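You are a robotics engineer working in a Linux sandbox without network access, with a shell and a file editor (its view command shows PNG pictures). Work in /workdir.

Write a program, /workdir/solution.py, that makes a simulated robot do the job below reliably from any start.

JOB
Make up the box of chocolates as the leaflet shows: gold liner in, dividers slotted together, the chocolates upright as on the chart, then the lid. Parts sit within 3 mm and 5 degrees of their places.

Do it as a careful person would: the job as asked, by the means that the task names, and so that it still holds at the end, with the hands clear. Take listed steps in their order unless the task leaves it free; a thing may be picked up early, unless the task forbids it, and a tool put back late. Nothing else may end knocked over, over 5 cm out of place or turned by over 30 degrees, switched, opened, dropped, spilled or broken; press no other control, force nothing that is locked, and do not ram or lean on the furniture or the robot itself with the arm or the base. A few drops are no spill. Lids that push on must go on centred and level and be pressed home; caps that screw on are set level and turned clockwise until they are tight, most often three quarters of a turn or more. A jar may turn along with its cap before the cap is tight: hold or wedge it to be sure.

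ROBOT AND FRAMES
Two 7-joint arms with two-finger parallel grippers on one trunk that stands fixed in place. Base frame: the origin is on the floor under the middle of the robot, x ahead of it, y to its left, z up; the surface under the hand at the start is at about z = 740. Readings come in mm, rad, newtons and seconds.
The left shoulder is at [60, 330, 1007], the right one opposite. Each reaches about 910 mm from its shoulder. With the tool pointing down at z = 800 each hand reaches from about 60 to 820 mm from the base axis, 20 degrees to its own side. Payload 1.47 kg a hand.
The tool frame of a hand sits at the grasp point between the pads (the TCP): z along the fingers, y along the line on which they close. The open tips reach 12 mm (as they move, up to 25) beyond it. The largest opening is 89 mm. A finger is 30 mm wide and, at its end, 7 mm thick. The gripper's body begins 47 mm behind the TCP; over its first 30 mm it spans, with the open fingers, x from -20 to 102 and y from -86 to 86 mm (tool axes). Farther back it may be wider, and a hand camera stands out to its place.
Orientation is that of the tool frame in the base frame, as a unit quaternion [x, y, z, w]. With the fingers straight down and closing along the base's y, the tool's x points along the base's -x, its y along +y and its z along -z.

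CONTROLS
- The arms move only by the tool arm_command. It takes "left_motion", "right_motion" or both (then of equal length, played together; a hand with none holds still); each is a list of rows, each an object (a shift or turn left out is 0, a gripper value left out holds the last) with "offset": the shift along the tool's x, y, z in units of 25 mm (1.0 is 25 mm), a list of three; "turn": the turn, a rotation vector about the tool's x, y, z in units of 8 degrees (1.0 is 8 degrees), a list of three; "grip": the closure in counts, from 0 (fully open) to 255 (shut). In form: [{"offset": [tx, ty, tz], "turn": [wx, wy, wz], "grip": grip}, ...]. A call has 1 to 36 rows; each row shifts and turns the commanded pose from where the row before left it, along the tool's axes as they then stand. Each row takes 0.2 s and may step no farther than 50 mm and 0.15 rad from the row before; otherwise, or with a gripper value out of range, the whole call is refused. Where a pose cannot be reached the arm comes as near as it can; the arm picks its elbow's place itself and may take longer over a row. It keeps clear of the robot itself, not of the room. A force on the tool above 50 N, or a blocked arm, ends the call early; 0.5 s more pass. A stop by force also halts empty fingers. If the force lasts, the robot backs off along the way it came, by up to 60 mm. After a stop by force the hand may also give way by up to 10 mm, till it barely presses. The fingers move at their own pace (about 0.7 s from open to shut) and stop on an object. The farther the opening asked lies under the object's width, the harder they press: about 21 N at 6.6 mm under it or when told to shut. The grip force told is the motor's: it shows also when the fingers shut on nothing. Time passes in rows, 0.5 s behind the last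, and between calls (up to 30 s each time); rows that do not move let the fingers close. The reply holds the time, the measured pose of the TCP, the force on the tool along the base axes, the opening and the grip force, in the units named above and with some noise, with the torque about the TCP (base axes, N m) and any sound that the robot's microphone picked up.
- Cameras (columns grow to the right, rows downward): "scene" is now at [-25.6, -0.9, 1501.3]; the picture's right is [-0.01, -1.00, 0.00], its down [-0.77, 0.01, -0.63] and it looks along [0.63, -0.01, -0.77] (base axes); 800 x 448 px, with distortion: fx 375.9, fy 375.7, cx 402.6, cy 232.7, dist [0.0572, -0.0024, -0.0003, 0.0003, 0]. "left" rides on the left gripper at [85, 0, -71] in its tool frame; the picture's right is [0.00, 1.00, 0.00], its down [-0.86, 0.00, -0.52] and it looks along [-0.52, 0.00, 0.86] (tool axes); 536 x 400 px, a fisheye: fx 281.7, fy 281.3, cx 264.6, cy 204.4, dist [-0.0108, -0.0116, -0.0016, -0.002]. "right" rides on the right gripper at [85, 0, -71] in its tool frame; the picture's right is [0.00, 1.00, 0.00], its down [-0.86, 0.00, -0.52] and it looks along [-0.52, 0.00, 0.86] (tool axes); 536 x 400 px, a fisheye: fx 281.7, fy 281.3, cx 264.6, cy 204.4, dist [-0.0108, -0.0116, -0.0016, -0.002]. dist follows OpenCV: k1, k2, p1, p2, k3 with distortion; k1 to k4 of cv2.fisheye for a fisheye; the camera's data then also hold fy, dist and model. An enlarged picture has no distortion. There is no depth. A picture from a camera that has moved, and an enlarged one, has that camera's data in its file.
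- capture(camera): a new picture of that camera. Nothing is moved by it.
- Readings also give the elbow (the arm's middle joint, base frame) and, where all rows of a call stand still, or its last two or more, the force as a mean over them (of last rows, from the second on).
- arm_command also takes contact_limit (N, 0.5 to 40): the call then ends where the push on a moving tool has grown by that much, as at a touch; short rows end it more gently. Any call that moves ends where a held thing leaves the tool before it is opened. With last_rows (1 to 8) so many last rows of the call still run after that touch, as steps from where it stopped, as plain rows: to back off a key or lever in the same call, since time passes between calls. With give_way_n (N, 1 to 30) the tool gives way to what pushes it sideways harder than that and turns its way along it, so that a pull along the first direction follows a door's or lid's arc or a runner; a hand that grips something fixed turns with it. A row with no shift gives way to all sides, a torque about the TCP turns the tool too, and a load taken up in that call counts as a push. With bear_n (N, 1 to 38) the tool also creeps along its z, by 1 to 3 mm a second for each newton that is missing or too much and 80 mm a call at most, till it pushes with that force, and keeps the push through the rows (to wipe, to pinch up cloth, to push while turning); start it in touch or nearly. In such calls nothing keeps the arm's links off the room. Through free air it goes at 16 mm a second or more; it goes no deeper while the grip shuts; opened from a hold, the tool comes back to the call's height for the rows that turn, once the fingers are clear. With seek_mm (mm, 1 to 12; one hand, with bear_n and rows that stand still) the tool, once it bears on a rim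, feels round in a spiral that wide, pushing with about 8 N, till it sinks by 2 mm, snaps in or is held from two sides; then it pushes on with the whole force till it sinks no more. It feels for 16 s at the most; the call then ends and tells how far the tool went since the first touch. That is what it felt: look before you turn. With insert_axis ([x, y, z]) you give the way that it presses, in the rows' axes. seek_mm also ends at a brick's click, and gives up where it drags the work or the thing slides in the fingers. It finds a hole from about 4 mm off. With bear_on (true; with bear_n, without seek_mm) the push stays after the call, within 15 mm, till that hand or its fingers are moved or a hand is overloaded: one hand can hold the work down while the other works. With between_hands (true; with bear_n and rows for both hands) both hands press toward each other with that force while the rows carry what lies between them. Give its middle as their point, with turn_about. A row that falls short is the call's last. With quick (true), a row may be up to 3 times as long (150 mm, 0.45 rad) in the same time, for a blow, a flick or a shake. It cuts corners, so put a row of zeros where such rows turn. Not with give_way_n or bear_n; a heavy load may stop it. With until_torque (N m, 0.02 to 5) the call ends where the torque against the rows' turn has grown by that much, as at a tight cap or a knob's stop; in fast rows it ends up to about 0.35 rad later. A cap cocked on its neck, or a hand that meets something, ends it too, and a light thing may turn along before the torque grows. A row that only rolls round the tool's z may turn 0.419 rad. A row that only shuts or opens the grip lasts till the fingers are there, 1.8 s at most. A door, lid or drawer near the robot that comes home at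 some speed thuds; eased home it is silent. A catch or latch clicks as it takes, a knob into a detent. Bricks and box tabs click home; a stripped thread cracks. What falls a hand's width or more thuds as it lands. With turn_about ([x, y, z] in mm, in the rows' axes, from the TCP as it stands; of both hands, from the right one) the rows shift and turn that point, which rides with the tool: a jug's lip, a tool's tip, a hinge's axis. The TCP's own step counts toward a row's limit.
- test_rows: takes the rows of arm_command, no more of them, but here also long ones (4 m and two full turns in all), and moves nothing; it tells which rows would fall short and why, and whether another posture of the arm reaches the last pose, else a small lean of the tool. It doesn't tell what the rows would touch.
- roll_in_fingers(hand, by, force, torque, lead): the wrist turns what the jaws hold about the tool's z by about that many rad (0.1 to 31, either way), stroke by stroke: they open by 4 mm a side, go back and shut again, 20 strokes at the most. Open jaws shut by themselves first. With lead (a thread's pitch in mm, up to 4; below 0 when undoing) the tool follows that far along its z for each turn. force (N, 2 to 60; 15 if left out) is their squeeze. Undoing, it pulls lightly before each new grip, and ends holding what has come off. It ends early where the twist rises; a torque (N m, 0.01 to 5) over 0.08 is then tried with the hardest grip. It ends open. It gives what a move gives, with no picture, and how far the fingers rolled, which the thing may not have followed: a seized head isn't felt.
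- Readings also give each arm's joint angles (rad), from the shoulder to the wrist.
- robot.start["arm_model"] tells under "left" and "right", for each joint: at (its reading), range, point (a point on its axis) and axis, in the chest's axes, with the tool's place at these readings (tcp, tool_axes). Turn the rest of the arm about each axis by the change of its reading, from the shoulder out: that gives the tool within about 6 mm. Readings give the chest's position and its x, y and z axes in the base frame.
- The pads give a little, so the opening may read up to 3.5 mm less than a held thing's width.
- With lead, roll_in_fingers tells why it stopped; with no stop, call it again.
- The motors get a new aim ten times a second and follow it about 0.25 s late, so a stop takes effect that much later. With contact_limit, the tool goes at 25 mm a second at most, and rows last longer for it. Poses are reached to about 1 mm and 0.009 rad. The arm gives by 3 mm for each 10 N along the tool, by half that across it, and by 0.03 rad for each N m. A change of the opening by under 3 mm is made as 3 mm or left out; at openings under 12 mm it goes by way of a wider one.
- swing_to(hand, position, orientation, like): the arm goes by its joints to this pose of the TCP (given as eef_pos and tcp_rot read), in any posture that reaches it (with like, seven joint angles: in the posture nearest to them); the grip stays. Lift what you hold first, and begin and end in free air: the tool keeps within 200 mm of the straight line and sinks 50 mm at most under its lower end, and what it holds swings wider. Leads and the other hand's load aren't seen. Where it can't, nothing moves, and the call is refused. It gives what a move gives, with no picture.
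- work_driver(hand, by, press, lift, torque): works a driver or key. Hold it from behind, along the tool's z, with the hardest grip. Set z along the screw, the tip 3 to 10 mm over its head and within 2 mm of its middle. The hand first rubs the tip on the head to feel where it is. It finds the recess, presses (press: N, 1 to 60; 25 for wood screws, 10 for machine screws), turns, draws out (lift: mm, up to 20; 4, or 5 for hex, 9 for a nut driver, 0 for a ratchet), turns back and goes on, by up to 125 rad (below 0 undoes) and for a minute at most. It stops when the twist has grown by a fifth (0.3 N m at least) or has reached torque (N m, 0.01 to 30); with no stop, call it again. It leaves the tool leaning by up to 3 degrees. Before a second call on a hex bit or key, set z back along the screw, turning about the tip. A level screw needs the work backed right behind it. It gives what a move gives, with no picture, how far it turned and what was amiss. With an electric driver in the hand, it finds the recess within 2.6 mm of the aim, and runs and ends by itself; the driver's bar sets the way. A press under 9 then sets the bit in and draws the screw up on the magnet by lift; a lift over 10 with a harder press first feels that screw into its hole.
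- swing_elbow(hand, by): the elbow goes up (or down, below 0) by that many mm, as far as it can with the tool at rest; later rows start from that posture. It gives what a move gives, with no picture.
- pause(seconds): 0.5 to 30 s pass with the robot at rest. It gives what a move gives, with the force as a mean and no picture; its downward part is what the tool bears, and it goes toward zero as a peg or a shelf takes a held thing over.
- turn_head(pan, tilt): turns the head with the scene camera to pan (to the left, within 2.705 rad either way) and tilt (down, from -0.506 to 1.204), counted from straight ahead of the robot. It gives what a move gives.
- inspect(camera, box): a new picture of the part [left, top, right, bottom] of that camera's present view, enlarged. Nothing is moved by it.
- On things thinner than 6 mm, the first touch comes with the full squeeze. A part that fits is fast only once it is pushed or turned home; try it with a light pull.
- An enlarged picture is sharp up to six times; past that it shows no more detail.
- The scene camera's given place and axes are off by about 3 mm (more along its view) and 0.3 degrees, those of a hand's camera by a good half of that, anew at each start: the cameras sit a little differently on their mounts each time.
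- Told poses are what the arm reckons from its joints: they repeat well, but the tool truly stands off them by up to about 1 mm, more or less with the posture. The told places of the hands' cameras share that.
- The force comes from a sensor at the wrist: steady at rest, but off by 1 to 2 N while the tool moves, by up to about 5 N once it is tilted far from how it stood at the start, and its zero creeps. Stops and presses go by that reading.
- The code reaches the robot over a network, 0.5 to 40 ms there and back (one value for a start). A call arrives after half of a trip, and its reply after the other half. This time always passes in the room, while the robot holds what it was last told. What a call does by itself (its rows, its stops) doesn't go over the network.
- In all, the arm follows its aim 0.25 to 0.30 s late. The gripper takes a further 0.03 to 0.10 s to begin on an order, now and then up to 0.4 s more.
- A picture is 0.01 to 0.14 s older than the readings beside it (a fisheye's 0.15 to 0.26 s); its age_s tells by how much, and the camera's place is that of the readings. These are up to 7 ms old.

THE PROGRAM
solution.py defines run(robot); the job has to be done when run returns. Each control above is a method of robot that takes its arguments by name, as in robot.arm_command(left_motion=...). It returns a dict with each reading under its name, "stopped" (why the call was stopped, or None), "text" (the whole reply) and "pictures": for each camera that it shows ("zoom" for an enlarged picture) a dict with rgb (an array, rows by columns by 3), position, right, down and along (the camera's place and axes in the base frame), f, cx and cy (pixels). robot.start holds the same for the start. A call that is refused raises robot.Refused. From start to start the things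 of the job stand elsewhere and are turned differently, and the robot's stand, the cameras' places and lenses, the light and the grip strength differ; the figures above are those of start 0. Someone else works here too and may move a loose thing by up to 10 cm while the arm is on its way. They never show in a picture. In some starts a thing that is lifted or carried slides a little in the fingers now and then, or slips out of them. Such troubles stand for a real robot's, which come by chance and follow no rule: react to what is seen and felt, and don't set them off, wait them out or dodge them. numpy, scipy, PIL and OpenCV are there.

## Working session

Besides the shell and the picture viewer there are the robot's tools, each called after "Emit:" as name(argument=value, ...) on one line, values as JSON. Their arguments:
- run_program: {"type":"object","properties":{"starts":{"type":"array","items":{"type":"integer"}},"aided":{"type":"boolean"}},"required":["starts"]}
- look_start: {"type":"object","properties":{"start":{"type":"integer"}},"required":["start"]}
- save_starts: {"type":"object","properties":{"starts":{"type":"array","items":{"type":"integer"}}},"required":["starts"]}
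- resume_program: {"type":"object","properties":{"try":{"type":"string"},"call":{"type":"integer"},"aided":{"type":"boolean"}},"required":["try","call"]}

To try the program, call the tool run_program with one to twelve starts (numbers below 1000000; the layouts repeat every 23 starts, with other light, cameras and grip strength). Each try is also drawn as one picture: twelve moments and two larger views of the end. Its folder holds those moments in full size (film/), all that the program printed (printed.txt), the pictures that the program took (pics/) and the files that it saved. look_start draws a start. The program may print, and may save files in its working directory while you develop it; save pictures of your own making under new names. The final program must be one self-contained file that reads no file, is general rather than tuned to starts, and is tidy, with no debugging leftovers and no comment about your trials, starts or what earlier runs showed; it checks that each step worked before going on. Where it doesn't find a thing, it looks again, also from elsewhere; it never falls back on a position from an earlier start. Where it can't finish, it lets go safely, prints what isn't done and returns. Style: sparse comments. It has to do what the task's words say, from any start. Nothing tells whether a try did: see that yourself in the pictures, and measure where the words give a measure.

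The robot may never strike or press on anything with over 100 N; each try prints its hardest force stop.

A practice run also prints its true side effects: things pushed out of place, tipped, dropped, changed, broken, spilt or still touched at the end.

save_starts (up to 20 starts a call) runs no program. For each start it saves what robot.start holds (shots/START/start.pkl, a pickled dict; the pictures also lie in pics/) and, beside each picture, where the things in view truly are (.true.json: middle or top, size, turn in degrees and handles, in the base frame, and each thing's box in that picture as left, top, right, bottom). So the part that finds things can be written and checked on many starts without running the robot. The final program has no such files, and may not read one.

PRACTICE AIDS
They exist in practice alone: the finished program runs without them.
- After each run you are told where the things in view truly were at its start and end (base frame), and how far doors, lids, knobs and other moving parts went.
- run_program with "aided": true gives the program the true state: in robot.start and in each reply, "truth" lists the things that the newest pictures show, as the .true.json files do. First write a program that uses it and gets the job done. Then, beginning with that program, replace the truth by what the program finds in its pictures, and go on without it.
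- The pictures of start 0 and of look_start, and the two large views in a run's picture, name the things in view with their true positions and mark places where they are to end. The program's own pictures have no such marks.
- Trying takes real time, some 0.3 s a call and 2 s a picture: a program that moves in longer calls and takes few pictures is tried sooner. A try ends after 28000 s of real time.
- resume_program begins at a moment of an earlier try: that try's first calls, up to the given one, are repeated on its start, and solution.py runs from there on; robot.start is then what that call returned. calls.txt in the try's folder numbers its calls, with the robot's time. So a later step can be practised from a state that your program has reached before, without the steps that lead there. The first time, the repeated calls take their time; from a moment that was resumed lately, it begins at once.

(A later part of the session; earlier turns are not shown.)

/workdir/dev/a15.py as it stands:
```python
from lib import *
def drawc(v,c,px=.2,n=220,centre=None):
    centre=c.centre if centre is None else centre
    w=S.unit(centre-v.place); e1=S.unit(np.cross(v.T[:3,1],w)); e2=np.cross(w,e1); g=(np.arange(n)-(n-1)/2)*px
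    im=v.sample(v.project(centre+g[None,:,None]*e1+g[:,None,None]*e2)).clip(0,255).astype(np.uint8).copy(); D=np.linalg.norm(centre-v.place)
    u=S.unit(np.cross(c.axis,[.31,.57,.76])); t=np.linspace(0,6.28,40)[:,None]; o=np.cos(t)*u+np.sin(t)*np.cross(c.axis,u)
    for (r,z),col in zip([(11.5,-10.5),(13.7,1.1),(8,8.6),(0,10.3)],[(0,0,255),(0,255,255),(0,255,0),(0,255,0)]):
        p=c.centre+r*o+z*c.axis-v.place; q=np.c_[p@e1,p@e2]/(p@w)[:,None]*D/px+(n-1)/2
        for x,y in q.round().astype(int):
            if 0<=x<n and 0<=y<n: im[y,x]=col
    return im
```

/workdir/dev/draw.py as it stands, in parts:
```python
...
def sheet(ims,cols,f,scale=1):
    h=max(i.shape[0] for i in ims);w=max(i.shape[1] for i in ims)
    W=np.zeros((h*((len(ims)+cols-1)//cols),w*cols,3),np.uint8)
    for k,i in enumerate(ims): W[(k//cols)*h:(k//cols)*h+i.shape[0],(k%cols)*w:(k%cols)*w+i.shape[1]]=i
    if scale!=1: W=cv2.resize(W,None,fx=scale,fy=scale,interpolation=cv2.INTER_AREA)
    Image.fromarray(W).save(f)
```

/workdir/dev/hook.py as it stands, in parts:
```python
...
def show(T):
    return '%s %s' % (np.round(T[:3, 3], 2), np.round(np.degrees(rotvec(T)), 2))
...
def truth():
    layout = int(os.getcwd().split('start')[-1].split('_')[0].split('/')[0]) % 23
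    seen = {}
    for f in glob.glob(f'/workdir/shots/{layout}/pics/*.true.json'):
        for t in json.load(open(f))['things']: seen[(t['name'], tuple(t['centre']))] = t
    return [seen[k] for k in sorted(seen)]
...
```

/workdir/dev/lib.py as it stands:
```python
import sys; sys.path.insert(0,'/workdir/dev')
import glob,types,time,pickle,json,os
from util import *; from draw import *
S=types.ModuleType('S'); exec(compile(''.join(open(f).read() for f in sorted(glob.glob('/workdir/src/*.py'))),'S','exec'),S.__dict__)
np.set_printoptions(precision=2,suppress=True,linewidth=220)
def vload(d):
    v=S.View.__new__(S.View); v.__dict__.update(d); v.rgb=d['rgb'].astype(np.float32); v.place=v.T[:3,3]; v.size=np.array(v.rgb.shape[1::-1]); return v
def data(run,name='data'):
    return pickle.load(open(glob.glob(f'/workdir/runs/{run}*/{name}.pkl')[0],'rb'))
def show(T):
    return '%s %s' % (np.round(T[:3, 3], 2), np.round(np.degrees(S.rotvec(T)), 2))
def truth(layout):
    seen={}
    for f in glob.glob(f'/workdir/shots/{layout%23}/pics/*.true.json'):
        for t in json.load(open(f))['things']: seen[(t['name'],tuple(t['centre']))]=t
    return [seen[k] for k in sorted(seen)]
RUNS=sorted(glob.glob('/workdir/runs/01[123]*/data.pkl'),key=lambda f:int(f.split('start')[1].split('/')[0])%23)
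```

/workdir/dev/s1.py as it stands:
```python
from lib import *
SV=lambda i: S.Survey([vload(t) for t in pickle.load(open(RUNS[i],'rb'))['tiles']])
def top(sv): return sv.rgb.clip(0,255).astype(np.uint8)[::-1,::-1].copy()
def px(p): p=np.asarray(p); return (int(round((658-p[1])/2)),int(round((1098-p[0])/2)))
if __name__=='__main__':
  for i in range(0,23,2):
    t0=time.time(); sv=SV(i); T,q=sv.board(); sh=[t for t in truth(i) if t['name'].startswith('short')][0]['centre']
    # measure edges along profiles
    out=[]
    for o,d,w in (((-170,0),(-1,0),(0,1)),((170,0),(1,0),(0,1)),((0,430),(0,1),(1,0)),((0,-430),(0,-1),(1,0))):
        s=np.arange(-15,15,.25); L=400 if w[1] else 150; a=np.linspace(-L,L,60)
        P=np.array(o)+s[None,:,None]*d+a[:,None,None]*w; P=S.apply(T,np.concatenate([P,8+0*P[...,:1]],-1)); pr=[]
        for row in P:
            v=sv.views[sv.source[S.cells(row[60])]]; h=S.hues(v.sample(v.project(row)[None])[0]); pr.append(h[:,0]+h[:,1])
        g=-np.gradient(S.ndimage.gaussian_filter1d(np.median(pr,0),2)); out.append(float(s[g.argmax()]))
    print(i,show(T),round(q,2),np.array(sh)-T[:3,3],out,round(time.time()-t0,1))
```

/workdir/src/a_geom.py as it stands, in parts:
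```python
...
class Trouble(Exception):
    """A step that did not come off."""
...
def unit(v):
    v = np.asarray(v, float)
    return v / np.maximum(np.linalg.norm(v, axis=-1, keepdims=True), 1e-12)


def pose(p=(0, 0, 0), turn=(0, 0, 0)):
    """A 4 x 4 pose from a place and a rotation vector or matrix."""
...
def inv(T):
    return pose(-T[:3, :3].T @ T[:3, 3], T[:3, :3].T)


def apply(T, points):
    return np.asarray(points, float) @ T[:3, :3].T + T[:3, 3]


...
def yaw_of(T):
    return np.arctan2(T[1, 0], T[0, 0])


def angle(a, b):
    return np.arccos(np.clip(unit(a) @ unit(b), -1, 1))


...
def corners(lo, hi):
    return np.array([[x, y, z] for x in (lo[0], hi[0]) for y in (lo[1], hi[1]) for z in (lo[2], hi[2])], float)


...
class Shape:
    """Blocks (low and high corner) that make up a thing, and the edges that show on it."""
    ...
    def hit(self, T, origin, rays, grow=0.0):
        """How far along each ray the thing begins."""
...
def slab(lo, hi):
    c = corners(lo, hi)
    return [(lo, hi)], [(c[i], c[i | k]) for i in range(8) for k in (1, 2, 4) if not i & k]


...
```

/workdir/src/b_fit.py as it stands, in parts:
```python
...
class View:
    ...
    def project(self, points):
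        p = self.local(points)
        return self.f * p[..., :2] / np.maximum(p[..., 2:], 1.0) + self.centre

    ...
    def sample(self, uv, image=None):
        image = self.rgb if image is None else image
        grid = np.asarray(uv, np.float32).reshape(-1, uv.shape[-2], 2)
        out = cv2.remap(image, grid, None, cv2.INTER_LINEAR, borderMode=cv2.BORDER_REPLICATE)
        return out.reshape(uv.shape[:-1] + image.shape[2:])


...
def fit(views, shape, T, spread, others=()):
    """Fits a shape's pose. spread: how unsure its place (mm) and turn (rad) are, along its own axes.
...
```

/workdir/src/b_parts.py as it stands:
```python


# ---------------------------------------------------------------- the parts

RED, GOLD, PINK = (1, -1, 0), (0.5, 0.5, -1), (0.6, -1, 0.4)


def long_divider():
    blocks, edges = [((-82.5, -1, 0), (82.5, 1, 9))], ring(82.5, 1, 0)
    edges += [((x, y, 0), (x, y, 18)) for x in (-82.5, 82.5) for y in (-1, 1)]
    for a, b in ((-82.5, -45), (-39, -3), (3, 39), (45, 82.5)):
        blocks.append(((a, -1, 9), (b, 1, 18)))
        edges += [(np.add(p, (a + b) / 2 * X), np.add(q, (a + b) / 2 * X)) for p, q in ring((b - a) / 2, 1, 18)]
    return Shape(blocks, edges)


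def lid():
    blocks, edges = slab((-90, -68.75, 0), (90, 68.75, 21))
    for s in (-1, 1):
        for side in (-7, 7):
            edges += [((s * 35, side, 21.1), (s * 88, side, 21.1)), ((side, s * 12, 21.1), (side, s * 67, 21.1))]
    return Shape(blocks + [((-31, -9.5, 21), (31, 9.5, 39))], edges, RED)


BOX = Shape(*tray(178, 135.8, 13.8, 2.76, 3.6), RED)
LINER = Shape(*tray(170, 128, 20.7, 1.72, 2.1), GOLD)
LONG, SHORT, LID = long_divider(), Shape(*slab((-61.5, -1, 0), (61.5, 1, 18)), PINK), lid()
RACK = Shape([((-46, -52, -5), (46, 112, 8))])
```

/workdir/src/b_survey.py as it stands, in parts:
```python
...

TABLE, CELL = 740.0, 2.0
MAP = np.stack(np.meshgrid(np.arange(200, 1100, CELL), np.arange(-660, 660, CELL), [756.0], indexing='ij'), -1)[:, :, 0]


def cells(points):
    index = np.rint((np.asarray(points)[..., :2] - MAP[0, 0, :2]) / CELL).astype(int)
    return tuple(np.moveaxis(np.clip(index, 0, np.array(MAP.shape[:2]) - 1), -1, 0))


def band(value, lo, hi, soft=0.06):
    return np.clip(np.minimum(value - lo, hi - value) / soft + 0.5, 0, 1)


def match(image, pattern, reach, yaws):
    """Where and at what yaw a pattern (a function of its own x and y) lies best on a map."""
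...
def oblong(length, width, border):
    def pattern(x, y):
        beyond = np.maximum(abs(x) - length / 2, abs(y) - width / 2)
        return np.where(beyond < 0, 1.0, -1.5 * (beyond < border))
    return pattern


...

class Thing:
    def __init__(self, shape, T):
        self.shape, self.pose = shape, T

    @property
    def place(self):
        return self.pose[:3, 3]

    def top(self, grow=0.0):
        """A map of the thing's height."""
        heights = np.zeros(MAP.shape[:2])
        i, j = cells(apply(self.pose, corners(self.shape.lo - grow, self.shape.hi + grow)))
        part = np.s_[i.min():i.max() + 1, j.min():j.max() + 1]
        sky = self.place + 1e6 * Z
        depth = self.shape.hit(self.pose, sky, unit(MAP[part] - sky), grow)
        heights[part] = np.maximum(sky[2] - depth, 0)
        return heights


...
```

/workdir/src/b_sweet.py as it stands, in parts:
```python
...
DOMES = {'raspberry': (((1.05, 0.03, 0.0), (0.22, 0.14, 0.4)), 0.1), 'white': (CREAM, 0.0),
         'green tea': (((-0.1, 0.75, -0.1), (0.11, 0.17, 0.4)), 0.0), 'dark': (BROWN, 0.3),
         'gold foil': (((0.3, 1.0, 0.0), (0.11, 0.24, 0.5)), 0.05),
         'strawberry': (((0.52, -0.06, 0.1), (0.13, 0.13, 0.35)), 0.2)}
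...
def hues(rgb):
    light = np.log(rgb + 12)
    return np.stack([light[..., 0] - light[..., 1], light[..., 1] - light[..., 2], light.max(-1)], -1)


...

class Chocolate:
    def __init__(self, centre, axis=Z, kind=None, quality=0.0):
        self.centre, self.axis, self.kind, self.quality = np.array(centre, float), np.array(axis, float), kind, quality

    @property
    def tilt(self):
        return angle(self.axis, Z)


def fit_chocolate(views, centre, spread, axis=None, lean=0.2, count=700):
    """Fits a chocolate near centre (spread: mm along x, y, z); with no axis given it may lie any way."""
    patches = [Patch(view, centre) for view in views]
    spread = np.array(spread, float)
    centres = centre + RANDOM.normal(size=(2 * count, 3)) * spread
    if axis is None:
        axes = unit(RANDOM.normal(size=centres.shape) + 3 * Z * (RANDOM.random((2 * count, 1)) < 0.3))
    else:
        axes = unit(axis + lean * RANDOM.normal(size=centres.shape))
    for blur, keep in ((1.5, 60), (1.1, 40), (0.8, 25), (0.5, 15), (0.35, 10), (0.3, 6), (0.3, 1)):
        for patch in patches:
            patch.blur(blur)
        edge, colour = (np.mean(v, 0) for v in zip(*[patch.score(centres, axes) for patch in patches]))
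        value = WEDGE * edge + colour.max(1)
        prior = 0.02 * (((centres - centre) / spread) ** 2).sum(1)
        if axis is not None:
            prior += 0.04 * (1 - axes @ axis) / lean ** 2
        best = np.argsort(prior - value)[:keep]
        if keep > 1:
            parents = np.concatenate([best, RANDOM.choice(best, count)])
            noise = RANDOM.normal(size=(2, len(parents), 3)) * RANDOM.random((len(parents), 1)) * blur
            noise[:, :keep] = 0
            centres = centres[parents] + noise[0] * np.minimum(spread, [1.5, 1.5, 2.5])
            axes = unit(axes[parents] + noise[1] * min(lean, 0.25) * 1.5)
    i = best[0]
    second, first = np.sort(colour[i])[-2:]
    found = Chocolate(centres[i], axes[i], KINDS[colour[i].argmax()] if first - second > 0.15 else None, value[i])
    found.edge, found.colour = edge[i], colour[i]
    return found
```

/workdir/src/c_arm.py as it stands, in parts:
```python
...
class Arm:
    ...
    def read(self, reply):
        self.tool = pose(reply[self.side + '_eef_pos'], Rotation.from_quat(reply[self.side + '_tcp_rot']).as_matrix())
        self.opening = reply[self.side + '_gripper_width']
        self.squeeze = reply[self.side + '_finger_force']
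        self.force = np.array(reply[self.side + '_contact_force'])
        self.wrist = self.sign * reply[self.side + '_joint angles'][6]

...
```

```bash
cd /workdir && python3 - <<'EOF'
s=open('src/b_survey.py').read()
head=s[:s.index("class Thing:")]
head=head.replace("""TABLE, CELL = 740.0, 2.0
MAP = np.stack(np.meshgrid(np.arange(200, 1100, CELL), np.arange(-660, 660, CELL), [756.0], indexing='ij'), -1)[:, :, 0]


def cells(points):
    index = np.rint((np.asarray(points)[..., :2] - MAP[0, 0, :2]) / CELL).astype(int)
    return tuple(np.moveaxis(np.clip(index, 0, np.array(MAP.shape[:2]) - 1), -1, 0))


""","")
body='''def smooth(image, mm):
    return cv2.GaussianBlur(np.float32(image), (0, 0), mm / CELL)


class Survey:
    """A map of the table made from enlarged pictures of the head's camera."""

    def __init__(self, views):
        self.views, self.eye = views, views[0].place
        self.rgb, best = np.zeros(MAP.shape, np.float32), np.zeros(MAP.shape[:2])
        for view in views:
            uv = view.project(MAP)
            margin = np.minimum(uv, view.size - 1 - uv).min(-1)
            rgb, shared = view.sample(uv, cv2.GaussianBlur(view.rgb, (0, 0), 1.0)), (margin > 0) & (best > 0)
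            if shared.sum() > 100:
                rgb *= np.median((self.rgb[shared] + 1) / (rgb[shared] + 1), 0)
            self.rgb[margin > best], best = rgb[margin > best], np.maximum(best, margin)
        self.colours = hues(self.rgb)
        self.colours -= np.median(self.colours[(best > 0) & (abs(self.colours[..., :2]).max(-1) < 0.25)], 0)
        self.red, self.yellow, self.light = np.moveaxis(self.colours, -1, 0)
        self.grey = band(self.red, -0.17, 0.11) * band(self.yellow, -0.25, 0.19)
        self.open = best > 12

    def seen_at(self, point, z):
        """The place of something at height z that shows at this point of the map."""
        return self.eye + (point - self.eye) * (z - self.eye[2]) / (point[2] - self.eye[2])

    def covered(self, things, grow=0.0):
        mask = np.zeros(MAP[::2, ::2].shape[:2], bool)
        for thing in things:
            outline = apply(thing.pose, corners(thing.shape.lo - grow, thing.shape.hi + grow))
            outline = self.eye + (outline - self.eye) * (MAP[0, 0, 2] - self.eye[2]) / (outline[:, 2:] - self.eye[2])
            outline = np.int32(np.rint((outline[:, 1::-1] - MAP[0, 0, 1::-1]) / CELL / 2))
            mask |= cv2.fillConvexPoly(np.zeros(mask.shape, np.uint8), cv2.convexHull(outline), 1) > 0
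        return mask.repeat(2, 0).repeat(2, 1)

    def find_board(self):
        wood = band(self.red, 0.09, 0.36) * band(self.yellow, 0.17, 0.55)
        point, yaw, score = match(wood - self.grey, oblong(344, 860, 24), 520, np.radians(np.arange(-9, 10, 1.5)))
        if score < 0.5:
            raise Trouble("the wooden board doesn't show")
        T = pose(self.seen_at(point, TABLE + 6) - 6 * Z, yaw * Z)
        return fit(self.views, BOARD, T, [4, 4, 4, 0.005, 0.005, 0.01])[0]

    def furnish(self, board):
        """Adds the board and the leaflet that leans behind it."""
        self.board, self.leaflet = Thing(BOARD, board), Thing(LEAFLET, board @ pose(184 * X, 0.58 * Y))
        self.ground = np.maximum(self.board.top(), TABLE)
        self.open &= ~self.covered([Thing(LEAFLET, self.leaflet.pose @ pose(35 * Z))])

    def clutter(self, things):
        """A map of heights for all that is neither bare table nor one of the things."""
        other = (smooth(self.grey, 2) < 0.5) & ~self.covered([self.board, self.leaflet], 8) & ~self.covered(things, 8)
        other = ndimage.grey_opening(ndimage.grey_closing(other | ~self.open & ~self.covered([self.leaflet]), 9), 5)
        depth = CELL * ndimage.distance_transform_edt(other)
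        return np.maximum.reduce([self.ground, self.leaflet.top(), other * (TABLE + np.minimum(10 + 1.5 * depth, 45))])

    def rest(self, shape, point, yaw):
        """The pose in which a flat-bottomed thing lies there."""
        spots = np.stack(np.meshgrid(*[np.linspace(shape.lo[i], shape.hi[i], 25) for i in (0, 1)], 0), -1).reshape(-1, 3)
        ground = self.ground[cells(apply(pose(point, yaw * Z), spots))]
        plane = optimize.linprog([0, 0, 1], -(spots + Z), -ground, bounds=(None, None)).x
        return pose([*point[:2], plane[2]], yaw * Z) @ pose(turn=[plane[1], -plane[0], 0])

    def find(self, shape):
        """The pose of the box, the liner or the lid; None if it doesn't show."""
        if shape is LINER:
            image = band(self.yellow, 0.6, 2, 0.12) * band(self.red, 0.08, 0.55)
        else:
            image = band(self.red, 0.72, 2, 0.2)
        if shape is BOX:
            image = ndimage.grey_opening(image, 9) - 2 * (ndimage.grey_closing(image, 17) - image)
        size = shape.hi - shape.lo
        pattern = ribboned if shape is LID else oblong(size[0] + 4, size[1] + 4, 12)
        point, yaw, score = match(image * self.open, pattern, 132, np.radians(np.arange(0, 180, 3)))
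        point = self.seen_at(point, self.ground[cells(point)] + (20 if shape is LID else size[2] / 2))
        T, quality = fit(self.views, shape, self.rest(shape, point, yaw), [3.5, 3.5, 0.5, 0.012, 0.012, 0.04])
        return self.rest(shape, T[:3, 3], yaw_of(T)) if score > 0.35 and quality > 0.5 else None

    def find_rack(self):
        """The pose of the rack, by the middle one of its three pink dividers; the white ones lie along its y."""
        pink = band(self.red, 0.33, 0.85, 0.1) * band(self.yellow, -0.4, 0.12, 0.1)
        point, yaw, score = match(pink * self.open, barred, 92, np.radians(np.arange(0, 180, 3)))
        line = np.outer(np.arange(-78, 79, 2), X) + 60 * Y
        T = min((pose(point, turn * Z) for turn in (yaw, yaw + np.pi)), key=lambda T: self.yellow[cells(apply(T, line))].mean())
        T[:3, 3] = self.seen_at(point, self.ground[cells(point)] + 17) - 12 * Z
        return T if score > 0.4 else None

    def blobs(self, things):
        """Places where a patch of a chocolate's colour and size has a dark cup on its near side."""
        coarse = np.uint8(np.clip(self.light[::2, ::2] * 70 + 128, 0, 255))
        light = self.light - (cv2.medianBlur(coarse, 15).repeat(2, 0).repeat(2, 1) - 128.0) / 70
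        dark = np.clip(-2 * light - 0.4, 0, 1) * band(self.red, -0.1, 0.6, 0.2)
        cup = smooth(dark, 3)[cells(MAP + 17 * unit((self.eye - MAP) * [1, 1, 0]))]
        cup *= self.open & ~self.covered(things, 1)
        found, places = [], []
        for kind, ((middle, spread), _) in DOMES.items():
            like = np.exp(-0.5 * (((self.colours[..., :2] + 0.05 - middle[:2]) / np.add(spread[:2], 0.08)) ** 2).sum(-1))
            like = smooth(like * (dark if kind == 'dark' else band(light, -0.05 if kind == 'white' else -0.6, 2, 0.4)), 6)
            value = cup * (like - (0.3 if kind == 'white' else 0.7) * smooth(like, 17))
            peaks = (value == ndimage.maximum_filter(value, 11)) & (value > 0.03)
            found += sorted(zip(value[peaks], map(tuple, MAP[peaks])), reverse=True)[:20]
        for _, point in sorted(found, reverse=True):
            if all(np.linalg.norm(point - other) > 9 for other in places):
                places.append(np.array(point))
        return places

    def find_chocolates(self, things, least=2.9):
        fits, found = [], []
        for point in self.blobs(things):
            centre = self.seen_at(point, self.ground[cells(point)] + 14) - 3.5 * Z
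            view = max(self.views, key=lambda v: np.minimum(v.project(centre), v.size - v.project(centre)).min())
            fits.append(fit_chocolate([view], centre, [3, 3, 0.5], Z, 0.15, 200))
        for sweet in sorted(fits, key=lambda sweet: -sweet.quality):
            if sweet.quality > least and all(np.linalg.norm(sweet.place - other.place) > 21 for other in found):
                found.append(Chocolate(sweet.place, Z, sweet.kind, sweet.quality))
        return found
'''
open('src/b_survey.py','w').write(head+body)

s=open('src/b_parts.py').read()
s=s[:s.index("RACK =")]
s=s.replace("RED, GOLD, PINK = (1, -1, 0), (0.5, 0.5, -1), (0.6, -1, 0.4)","RED, GOLD, PINK, WOOD = (1, -1, 0), (0.5, 0.5, -1), (0.6, -1, 0.4), (1.2, 0.5, -1.7)")
s+='''BOARD = Shape(*slab((-170, -430, 0), (170, 430, 8)), WOOD, piece=24)
RACK, LEAFLET = Shape([((-46, -52, -5), (46, 112, 8))]), Shape([((0, -218, 0), (8, 218, 303))])
SWEET = Shape([((-a, -b, -10.5), (a, b, 11.5)) for a, b in ((13.5, 6), (11, 11), (6, 13.5))])

TABLE, CELL = 740.0, 2.0
MAP = np.stack(np.meshgrid(np.arange(200, 1100, CELL), np.arange(-660, 660, CELL), [756.0], indexing='ij'), -1)[:, :, 0]


def cells(points):
    index = np.rint((np.asarray(points)[..., :2] - MAP[0, 0, :2]) / CELL).astype(int)
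    return tuple(np.moveaxis(np.clip(index, 0, np.array(MAP.shape[:2]) - 1), -1, 0))


class Thing:
    def __init__(self, shape, T, name=''):
        self.shape, self.pose, self.name = shape, T, name

    @property
    def place(self):
        return self.pose[:3, 3]

    @property
    def middle(self):
        return apply(self.pose, (self.shape.lo + self.shape.hi) / 2)

    @property
    def tilt(self):
        return angle(self.pose[:3, 2], Z)

    def outline(self, grow=0.0):
        return apply(self.pose, corners(self.shape.lo - grow, self.shape.hi + grow))

    def top(self):
        """A map of the thing's height."""
        heights = np.zeros(MAP.shape[:2])
        i, j = cells(self.outline(1.0))
        part = np.s_[i.min():i.max() + 1, j.min():j.max() + 1]
        sky = self.place + 1e6 * Z
        heights[part] = np.maximum(sky[2] - 0.3 - self.shape.hit(self.pose, sky, unit(MAP[part] - sky), 0.3), 0)
        return heights
'''
open('src/b_parts.py','w').write(s)

s=open('src/b_sweet.py').read()
a=s.index("class Chocolate:"); b=s.index("def fit_chocolate")
s=s[:a]+'''class Chocolate(Thing):
    def __init__(self, centre, axis=Z, kind=None, quality=0.0):
        super().__init__(SWEET, pose(centre, unit(np.cross(Z, axis) + 1e-9 * X) * angle(Z, axis)), 'chocolate')
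        self.kind, self.quality = kind, quality


'''+s[b:]
open('src/b_sweet.py','w').write(s)
EOF
mv src/b_survey.py src/b_table.py
cd dev && sed -i 's/c\.centre/c.place/g; s/c\.axis/c.pose[:3,2]/g' a15.py && sed -i 's/f\.centre/f.place/g' a25.py && cat > s4.py <<'EOF'
from s1 import *
res=[]
for i in (map(int,sys.argv[1:]) if sys.argv[1:] else range(23)):
    t0=time.time(); sv=SV(i); tr=truth(i); B=sv.find_board()
    sh=min(t['centre'] for t in tr if t['name'].startswith('short')); true=S.pose([sh[0]+115,sh[1]+260,740])
    for v in sv.views: v.T=true@S.inv(B)@v.T; v.place=v.T[:3,3]
    sv=S.Survey(sv.views); sv.furnish(true)
    things=[S.Thing(s,sv.find(s)) for s in (S.BOX,S.LINER,S.LID)]+[S.Thing(S.RACK,sv.find_rack())]
    things+=[S.Thing(S.LONG if k>1 else S.SHORT,things[3].pose@S.pose(30*k*S.Y)) for k in range(-1,4)]
    fs=sv.find_chocolates(things)
    ch=[t for t in tr if 'choc' in t['name']]; d=np.array([[np.linalg.norm((f.place-t['centre'])[:2]) for f in fs] for t in ch])
    e=lambda th,n: (th.middle-min(t['centre'] for t in tr if t['name'].startswith(n))).round()
    print(i,(B[:3,3]-true[:3,3]).round(),'box',e(things[0],'red'),'liner',e(things[1],'gold l'),'short',e(things[4],'short'),len(fs),'qmin %.1f'%fs[-1].quality,'d',np.sort(d.min(1))[-3:].round(),round(time.time()-t0,1),flush=True)
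    H=np.maximum.reduce([sv.clutter(things+fs)]+[t.top() for t in things+fs])
    res.append(cv2.applyColorMap(np.uint8(np.clip((H-735)*4,0,255))[::-1,::-1],cv2.COLORMAP_TURBO)[...,::-1])
sheet(res,6,'m1.png',.45)
EOF
python3 s4.py
```

```text
0 [2. 0. 3.] box [-1.  0. -0.] liner [2. 1. 0.] short [-1. -3. -0.] 12 qmin 4.2 d [3. 3. 3.] 4.8
1 [ 2.  3. -5.] box [ 1.  0. -1.] liner [2. 1. 0.] short [-1. -2. -0.] 12 qmin 4.7 d [1. 1. 3.] 4.7
2 [-2.  5.  7.] box [-1. -0. -0.] liner [17.  2. -0.] short [ 1. -5. -0.] 12 qmin 4.6 d [1. 2. 2.] 5.2
3 [-1.  1. -8.] box [-0.  0.  1.] liner [2. 0. 0.] short [ 2. -5. -0.] 12 qmin 3.5 d [1. 1. 3.] 4.6
4 [-5. -6.  7.] box [-0. -0.  1.] liner [1. 1. 0.] short [ 2. -5. -0.] 12 qmin 4.4 d [1. 1. 8.] 4.8
5 [ 0.  3. -4.] box [ 0. -0.  1.] liner [ 3. -0.  0.] short [ 3. -5. -0.] 12 qmin 4.3 d [1. 1. 3.] 5.4
6 [2. 1. 0.] box [-0. -0.  1.] liner [1. 1. 0.] short [-1. -2. -0.] 12 qmin 4.0 d [1. 2. 3.] 5.3
7 [ 2. -4.  3.] box [-0.  0.  1.] liner [2. 0. 0.] short [-1. -3. -0.] 12 qmin 4.4 d [2. 3. 4.] 5.5
8 [-2. -9. -0.] box [ 1. -0.  1.] liner [1. 0. 0.] short [ 1. -2. -0.] 12 qmin 3.7 d [3. 3. 4.] 5.7
9 [ 1. -4. -5.] box [-0.  0.  0.] liner [1. 1. 0.] short [ 1. -4. -0.] 12 qmin 4.3 d [3. 3. 3.] 5.4
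10 [ 2. -3. -2.] box [ 0. -0.  1.] liner [1. 1. 0.] short [ 2. -2. -0.] 12 qmin 4.4 d [1. 2. 3.] 5.1
11 [7. 5. 4.] box [ 1. -0. -0.] liner [3. 0. 0.] short [-1. -1. -0.] 12 qmin 4.4 d [2. 3. 4.] 5.0
12 [-5.  8.  7.] box [-1.  0.  0.] liner [1. 1. 0.] short [ 2. -4. -0.] 12 qmin 3.7 d [2. 2. 2.] 5.4
13 [ 1.  1. -2.] box [0. 0. 1.] liner [1. 1. 0.] short [-1. -2. -0.] 12 qmin 4.3 d [2. 2. 2.] 4.3
14 [8. 1. 2.] box [1. 0. 1.] liner [1. 1. 0.] short [ 3. -5. -0.] 12 qmin 3.6 d [1. 1. 4.] 4.4
15 [ 6. -3. -2.] box [ 1. -0. -1.] liner [1. 1. 0.] short [ 2. -2. -0.] 12 qmin 4.1 d [2. 2. 3.] 4.7
16 [ 4. -1. -2.] box [0. 0. 1.] liner [1. 1. 0.] short [-1. -4. -0.] 12 qmin 4.2 d [1. 3. 3.] 4.5
17 [4. 4. 3.] box [-0.  0.  1.] liner [2. 1. 0.] short [-1. -2. -0.] 12 qmin 3.2 d [1. 1. 1.] 4.7
18 [1. 1. 2.] box [-1. -1.  1.] liner [1. 0. 0.] short [-1. -6. -0.] 12 qmin 4.0 d [2. 3. 4.] 4.5
19 [ 1. -5.  1.] box [-1. -0. -0.] liner [ 2.  1. -1.] short [ 1. -3. -0.] 12 qmin 4.3 d [1. 1. 2.] 4.9
20 [-1. -3. -0.] box [-1.  0.  0.] liner [2. 1. 0.] short [ 2. -5. -0.] 12 qmin 4.3 d [2. 2. 3.] 4.3
21 [-0. -6. -3.] box [-0.  0.  1.] liner [1. 1. 0.] short [ 1. -5. -0.] 12 qmin 4.4 d [1. 3. 3.] 4.1
22 [7. 3. 4.] box [ 0. -0.  1.] liner [2. 0. 0.] short [-1. -4. -0.] 12 qmin 4.5 d [1. 2. 3.] 3.6
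```

View /workdir/dev/m1.png

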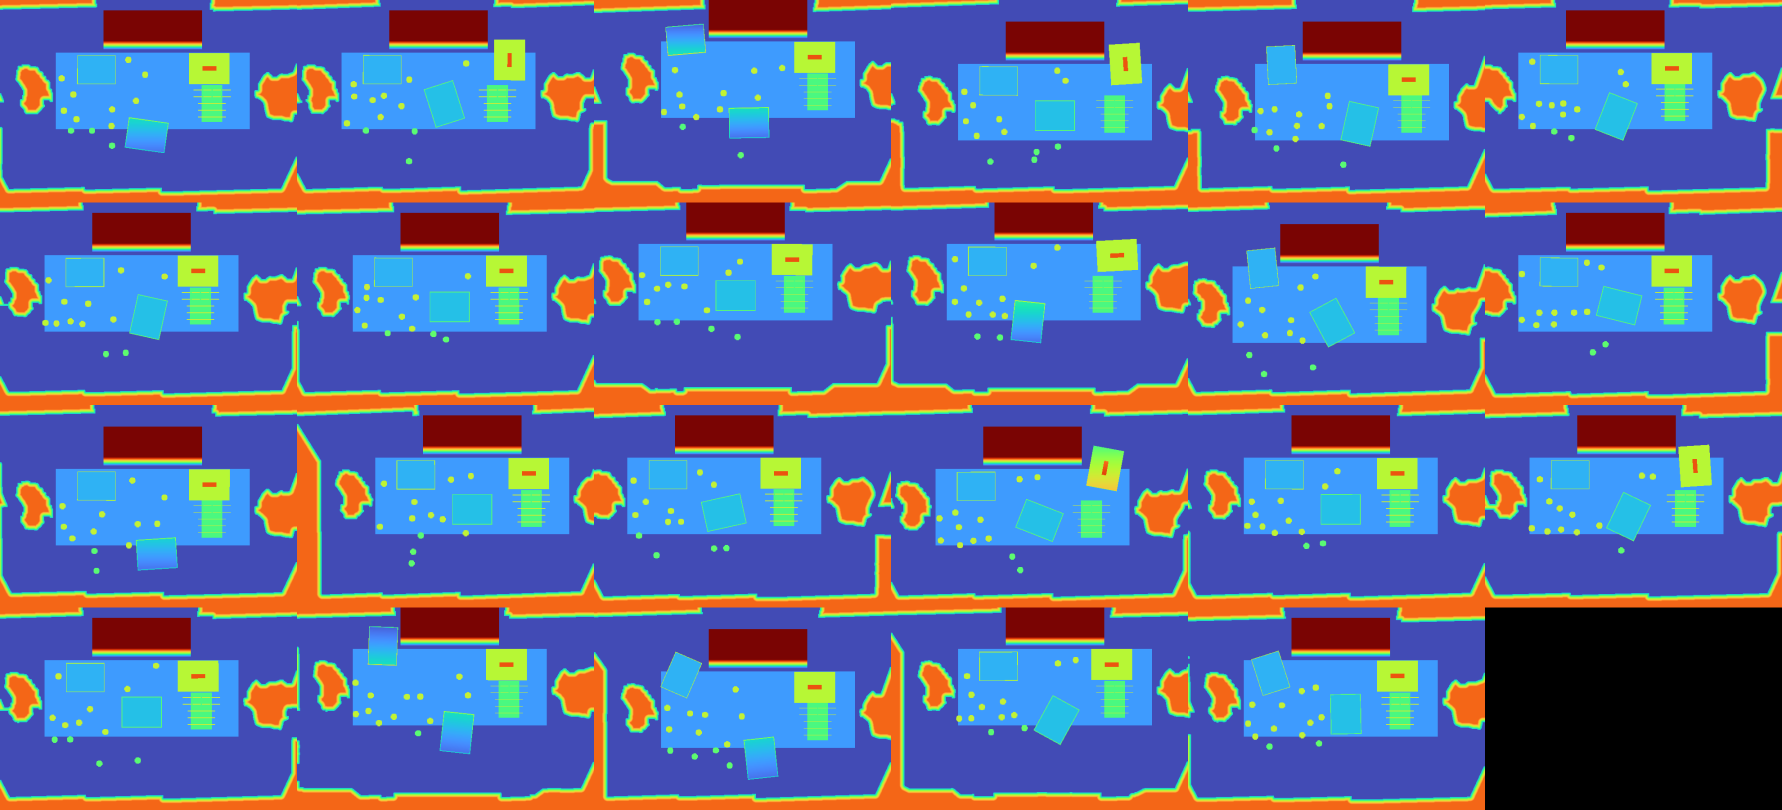

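```bash
cd /workdir
cd dev && cat > t.py <<'EOF'
from s1 import *
i=2; sv=SV(i); tr=truth(i); B=sv.find_board()
sh=min(t['centre'] for t in tr if t['name'].startswith('short')); true=S.pose([sh[0]+115,sh[1]+260,740])
for v in sv.views: v.T=true@S.inv(B)@v.T; v.place=v.T[:3,3]
sv=S.Survey(sv.views); sv.furnish(true)
f=S.fit
def g(views,shape,T,spread):
    r=f(views,shape,T,spread); print(show(T),show(r[0]),r[1]); return r
S.fit=g
for k in range(4): sv.find(S.LINER)
print([t for t in tr if 'liner' in t['name']],true[:3,3])
EOF
python3 t.py
```

```text
[928.23 254.96 746.64] [ 4.52  4.3  92.92] [920.6  251.43 746.8 ] [ 8.22  7.17 94.81] 0.7846715328467153
[928.23 254.96 746.64] [ 4.52  4.3  92.92] [920.9  251.45 746.75] [ 8.19  7.09 94.78] 0.7737226277372263
[928.23 254.96 746.64] [ 4.52  4.3  92.92] [920.74 251.49 746.77] [ 8.24  7.08 94.8 ] 0.781021897810219
[928.23 254.96 746.64] [ 4.52  4.3  92.92] [920.62 251.42 746.82] [ 8.24  7.2  94.82] 0.7846715328467153
[{'name': 'gold liner', 'centre': [905.0, 249.0, 758.0], 'size': [170.0, 128.0, 21.0], 'yaw': 94.0, 'tilt': 0, 'foot_top_z': [748.0, 769.0], 'box': [234, 312, 311, 349]}] [745. -70. 740.]
```

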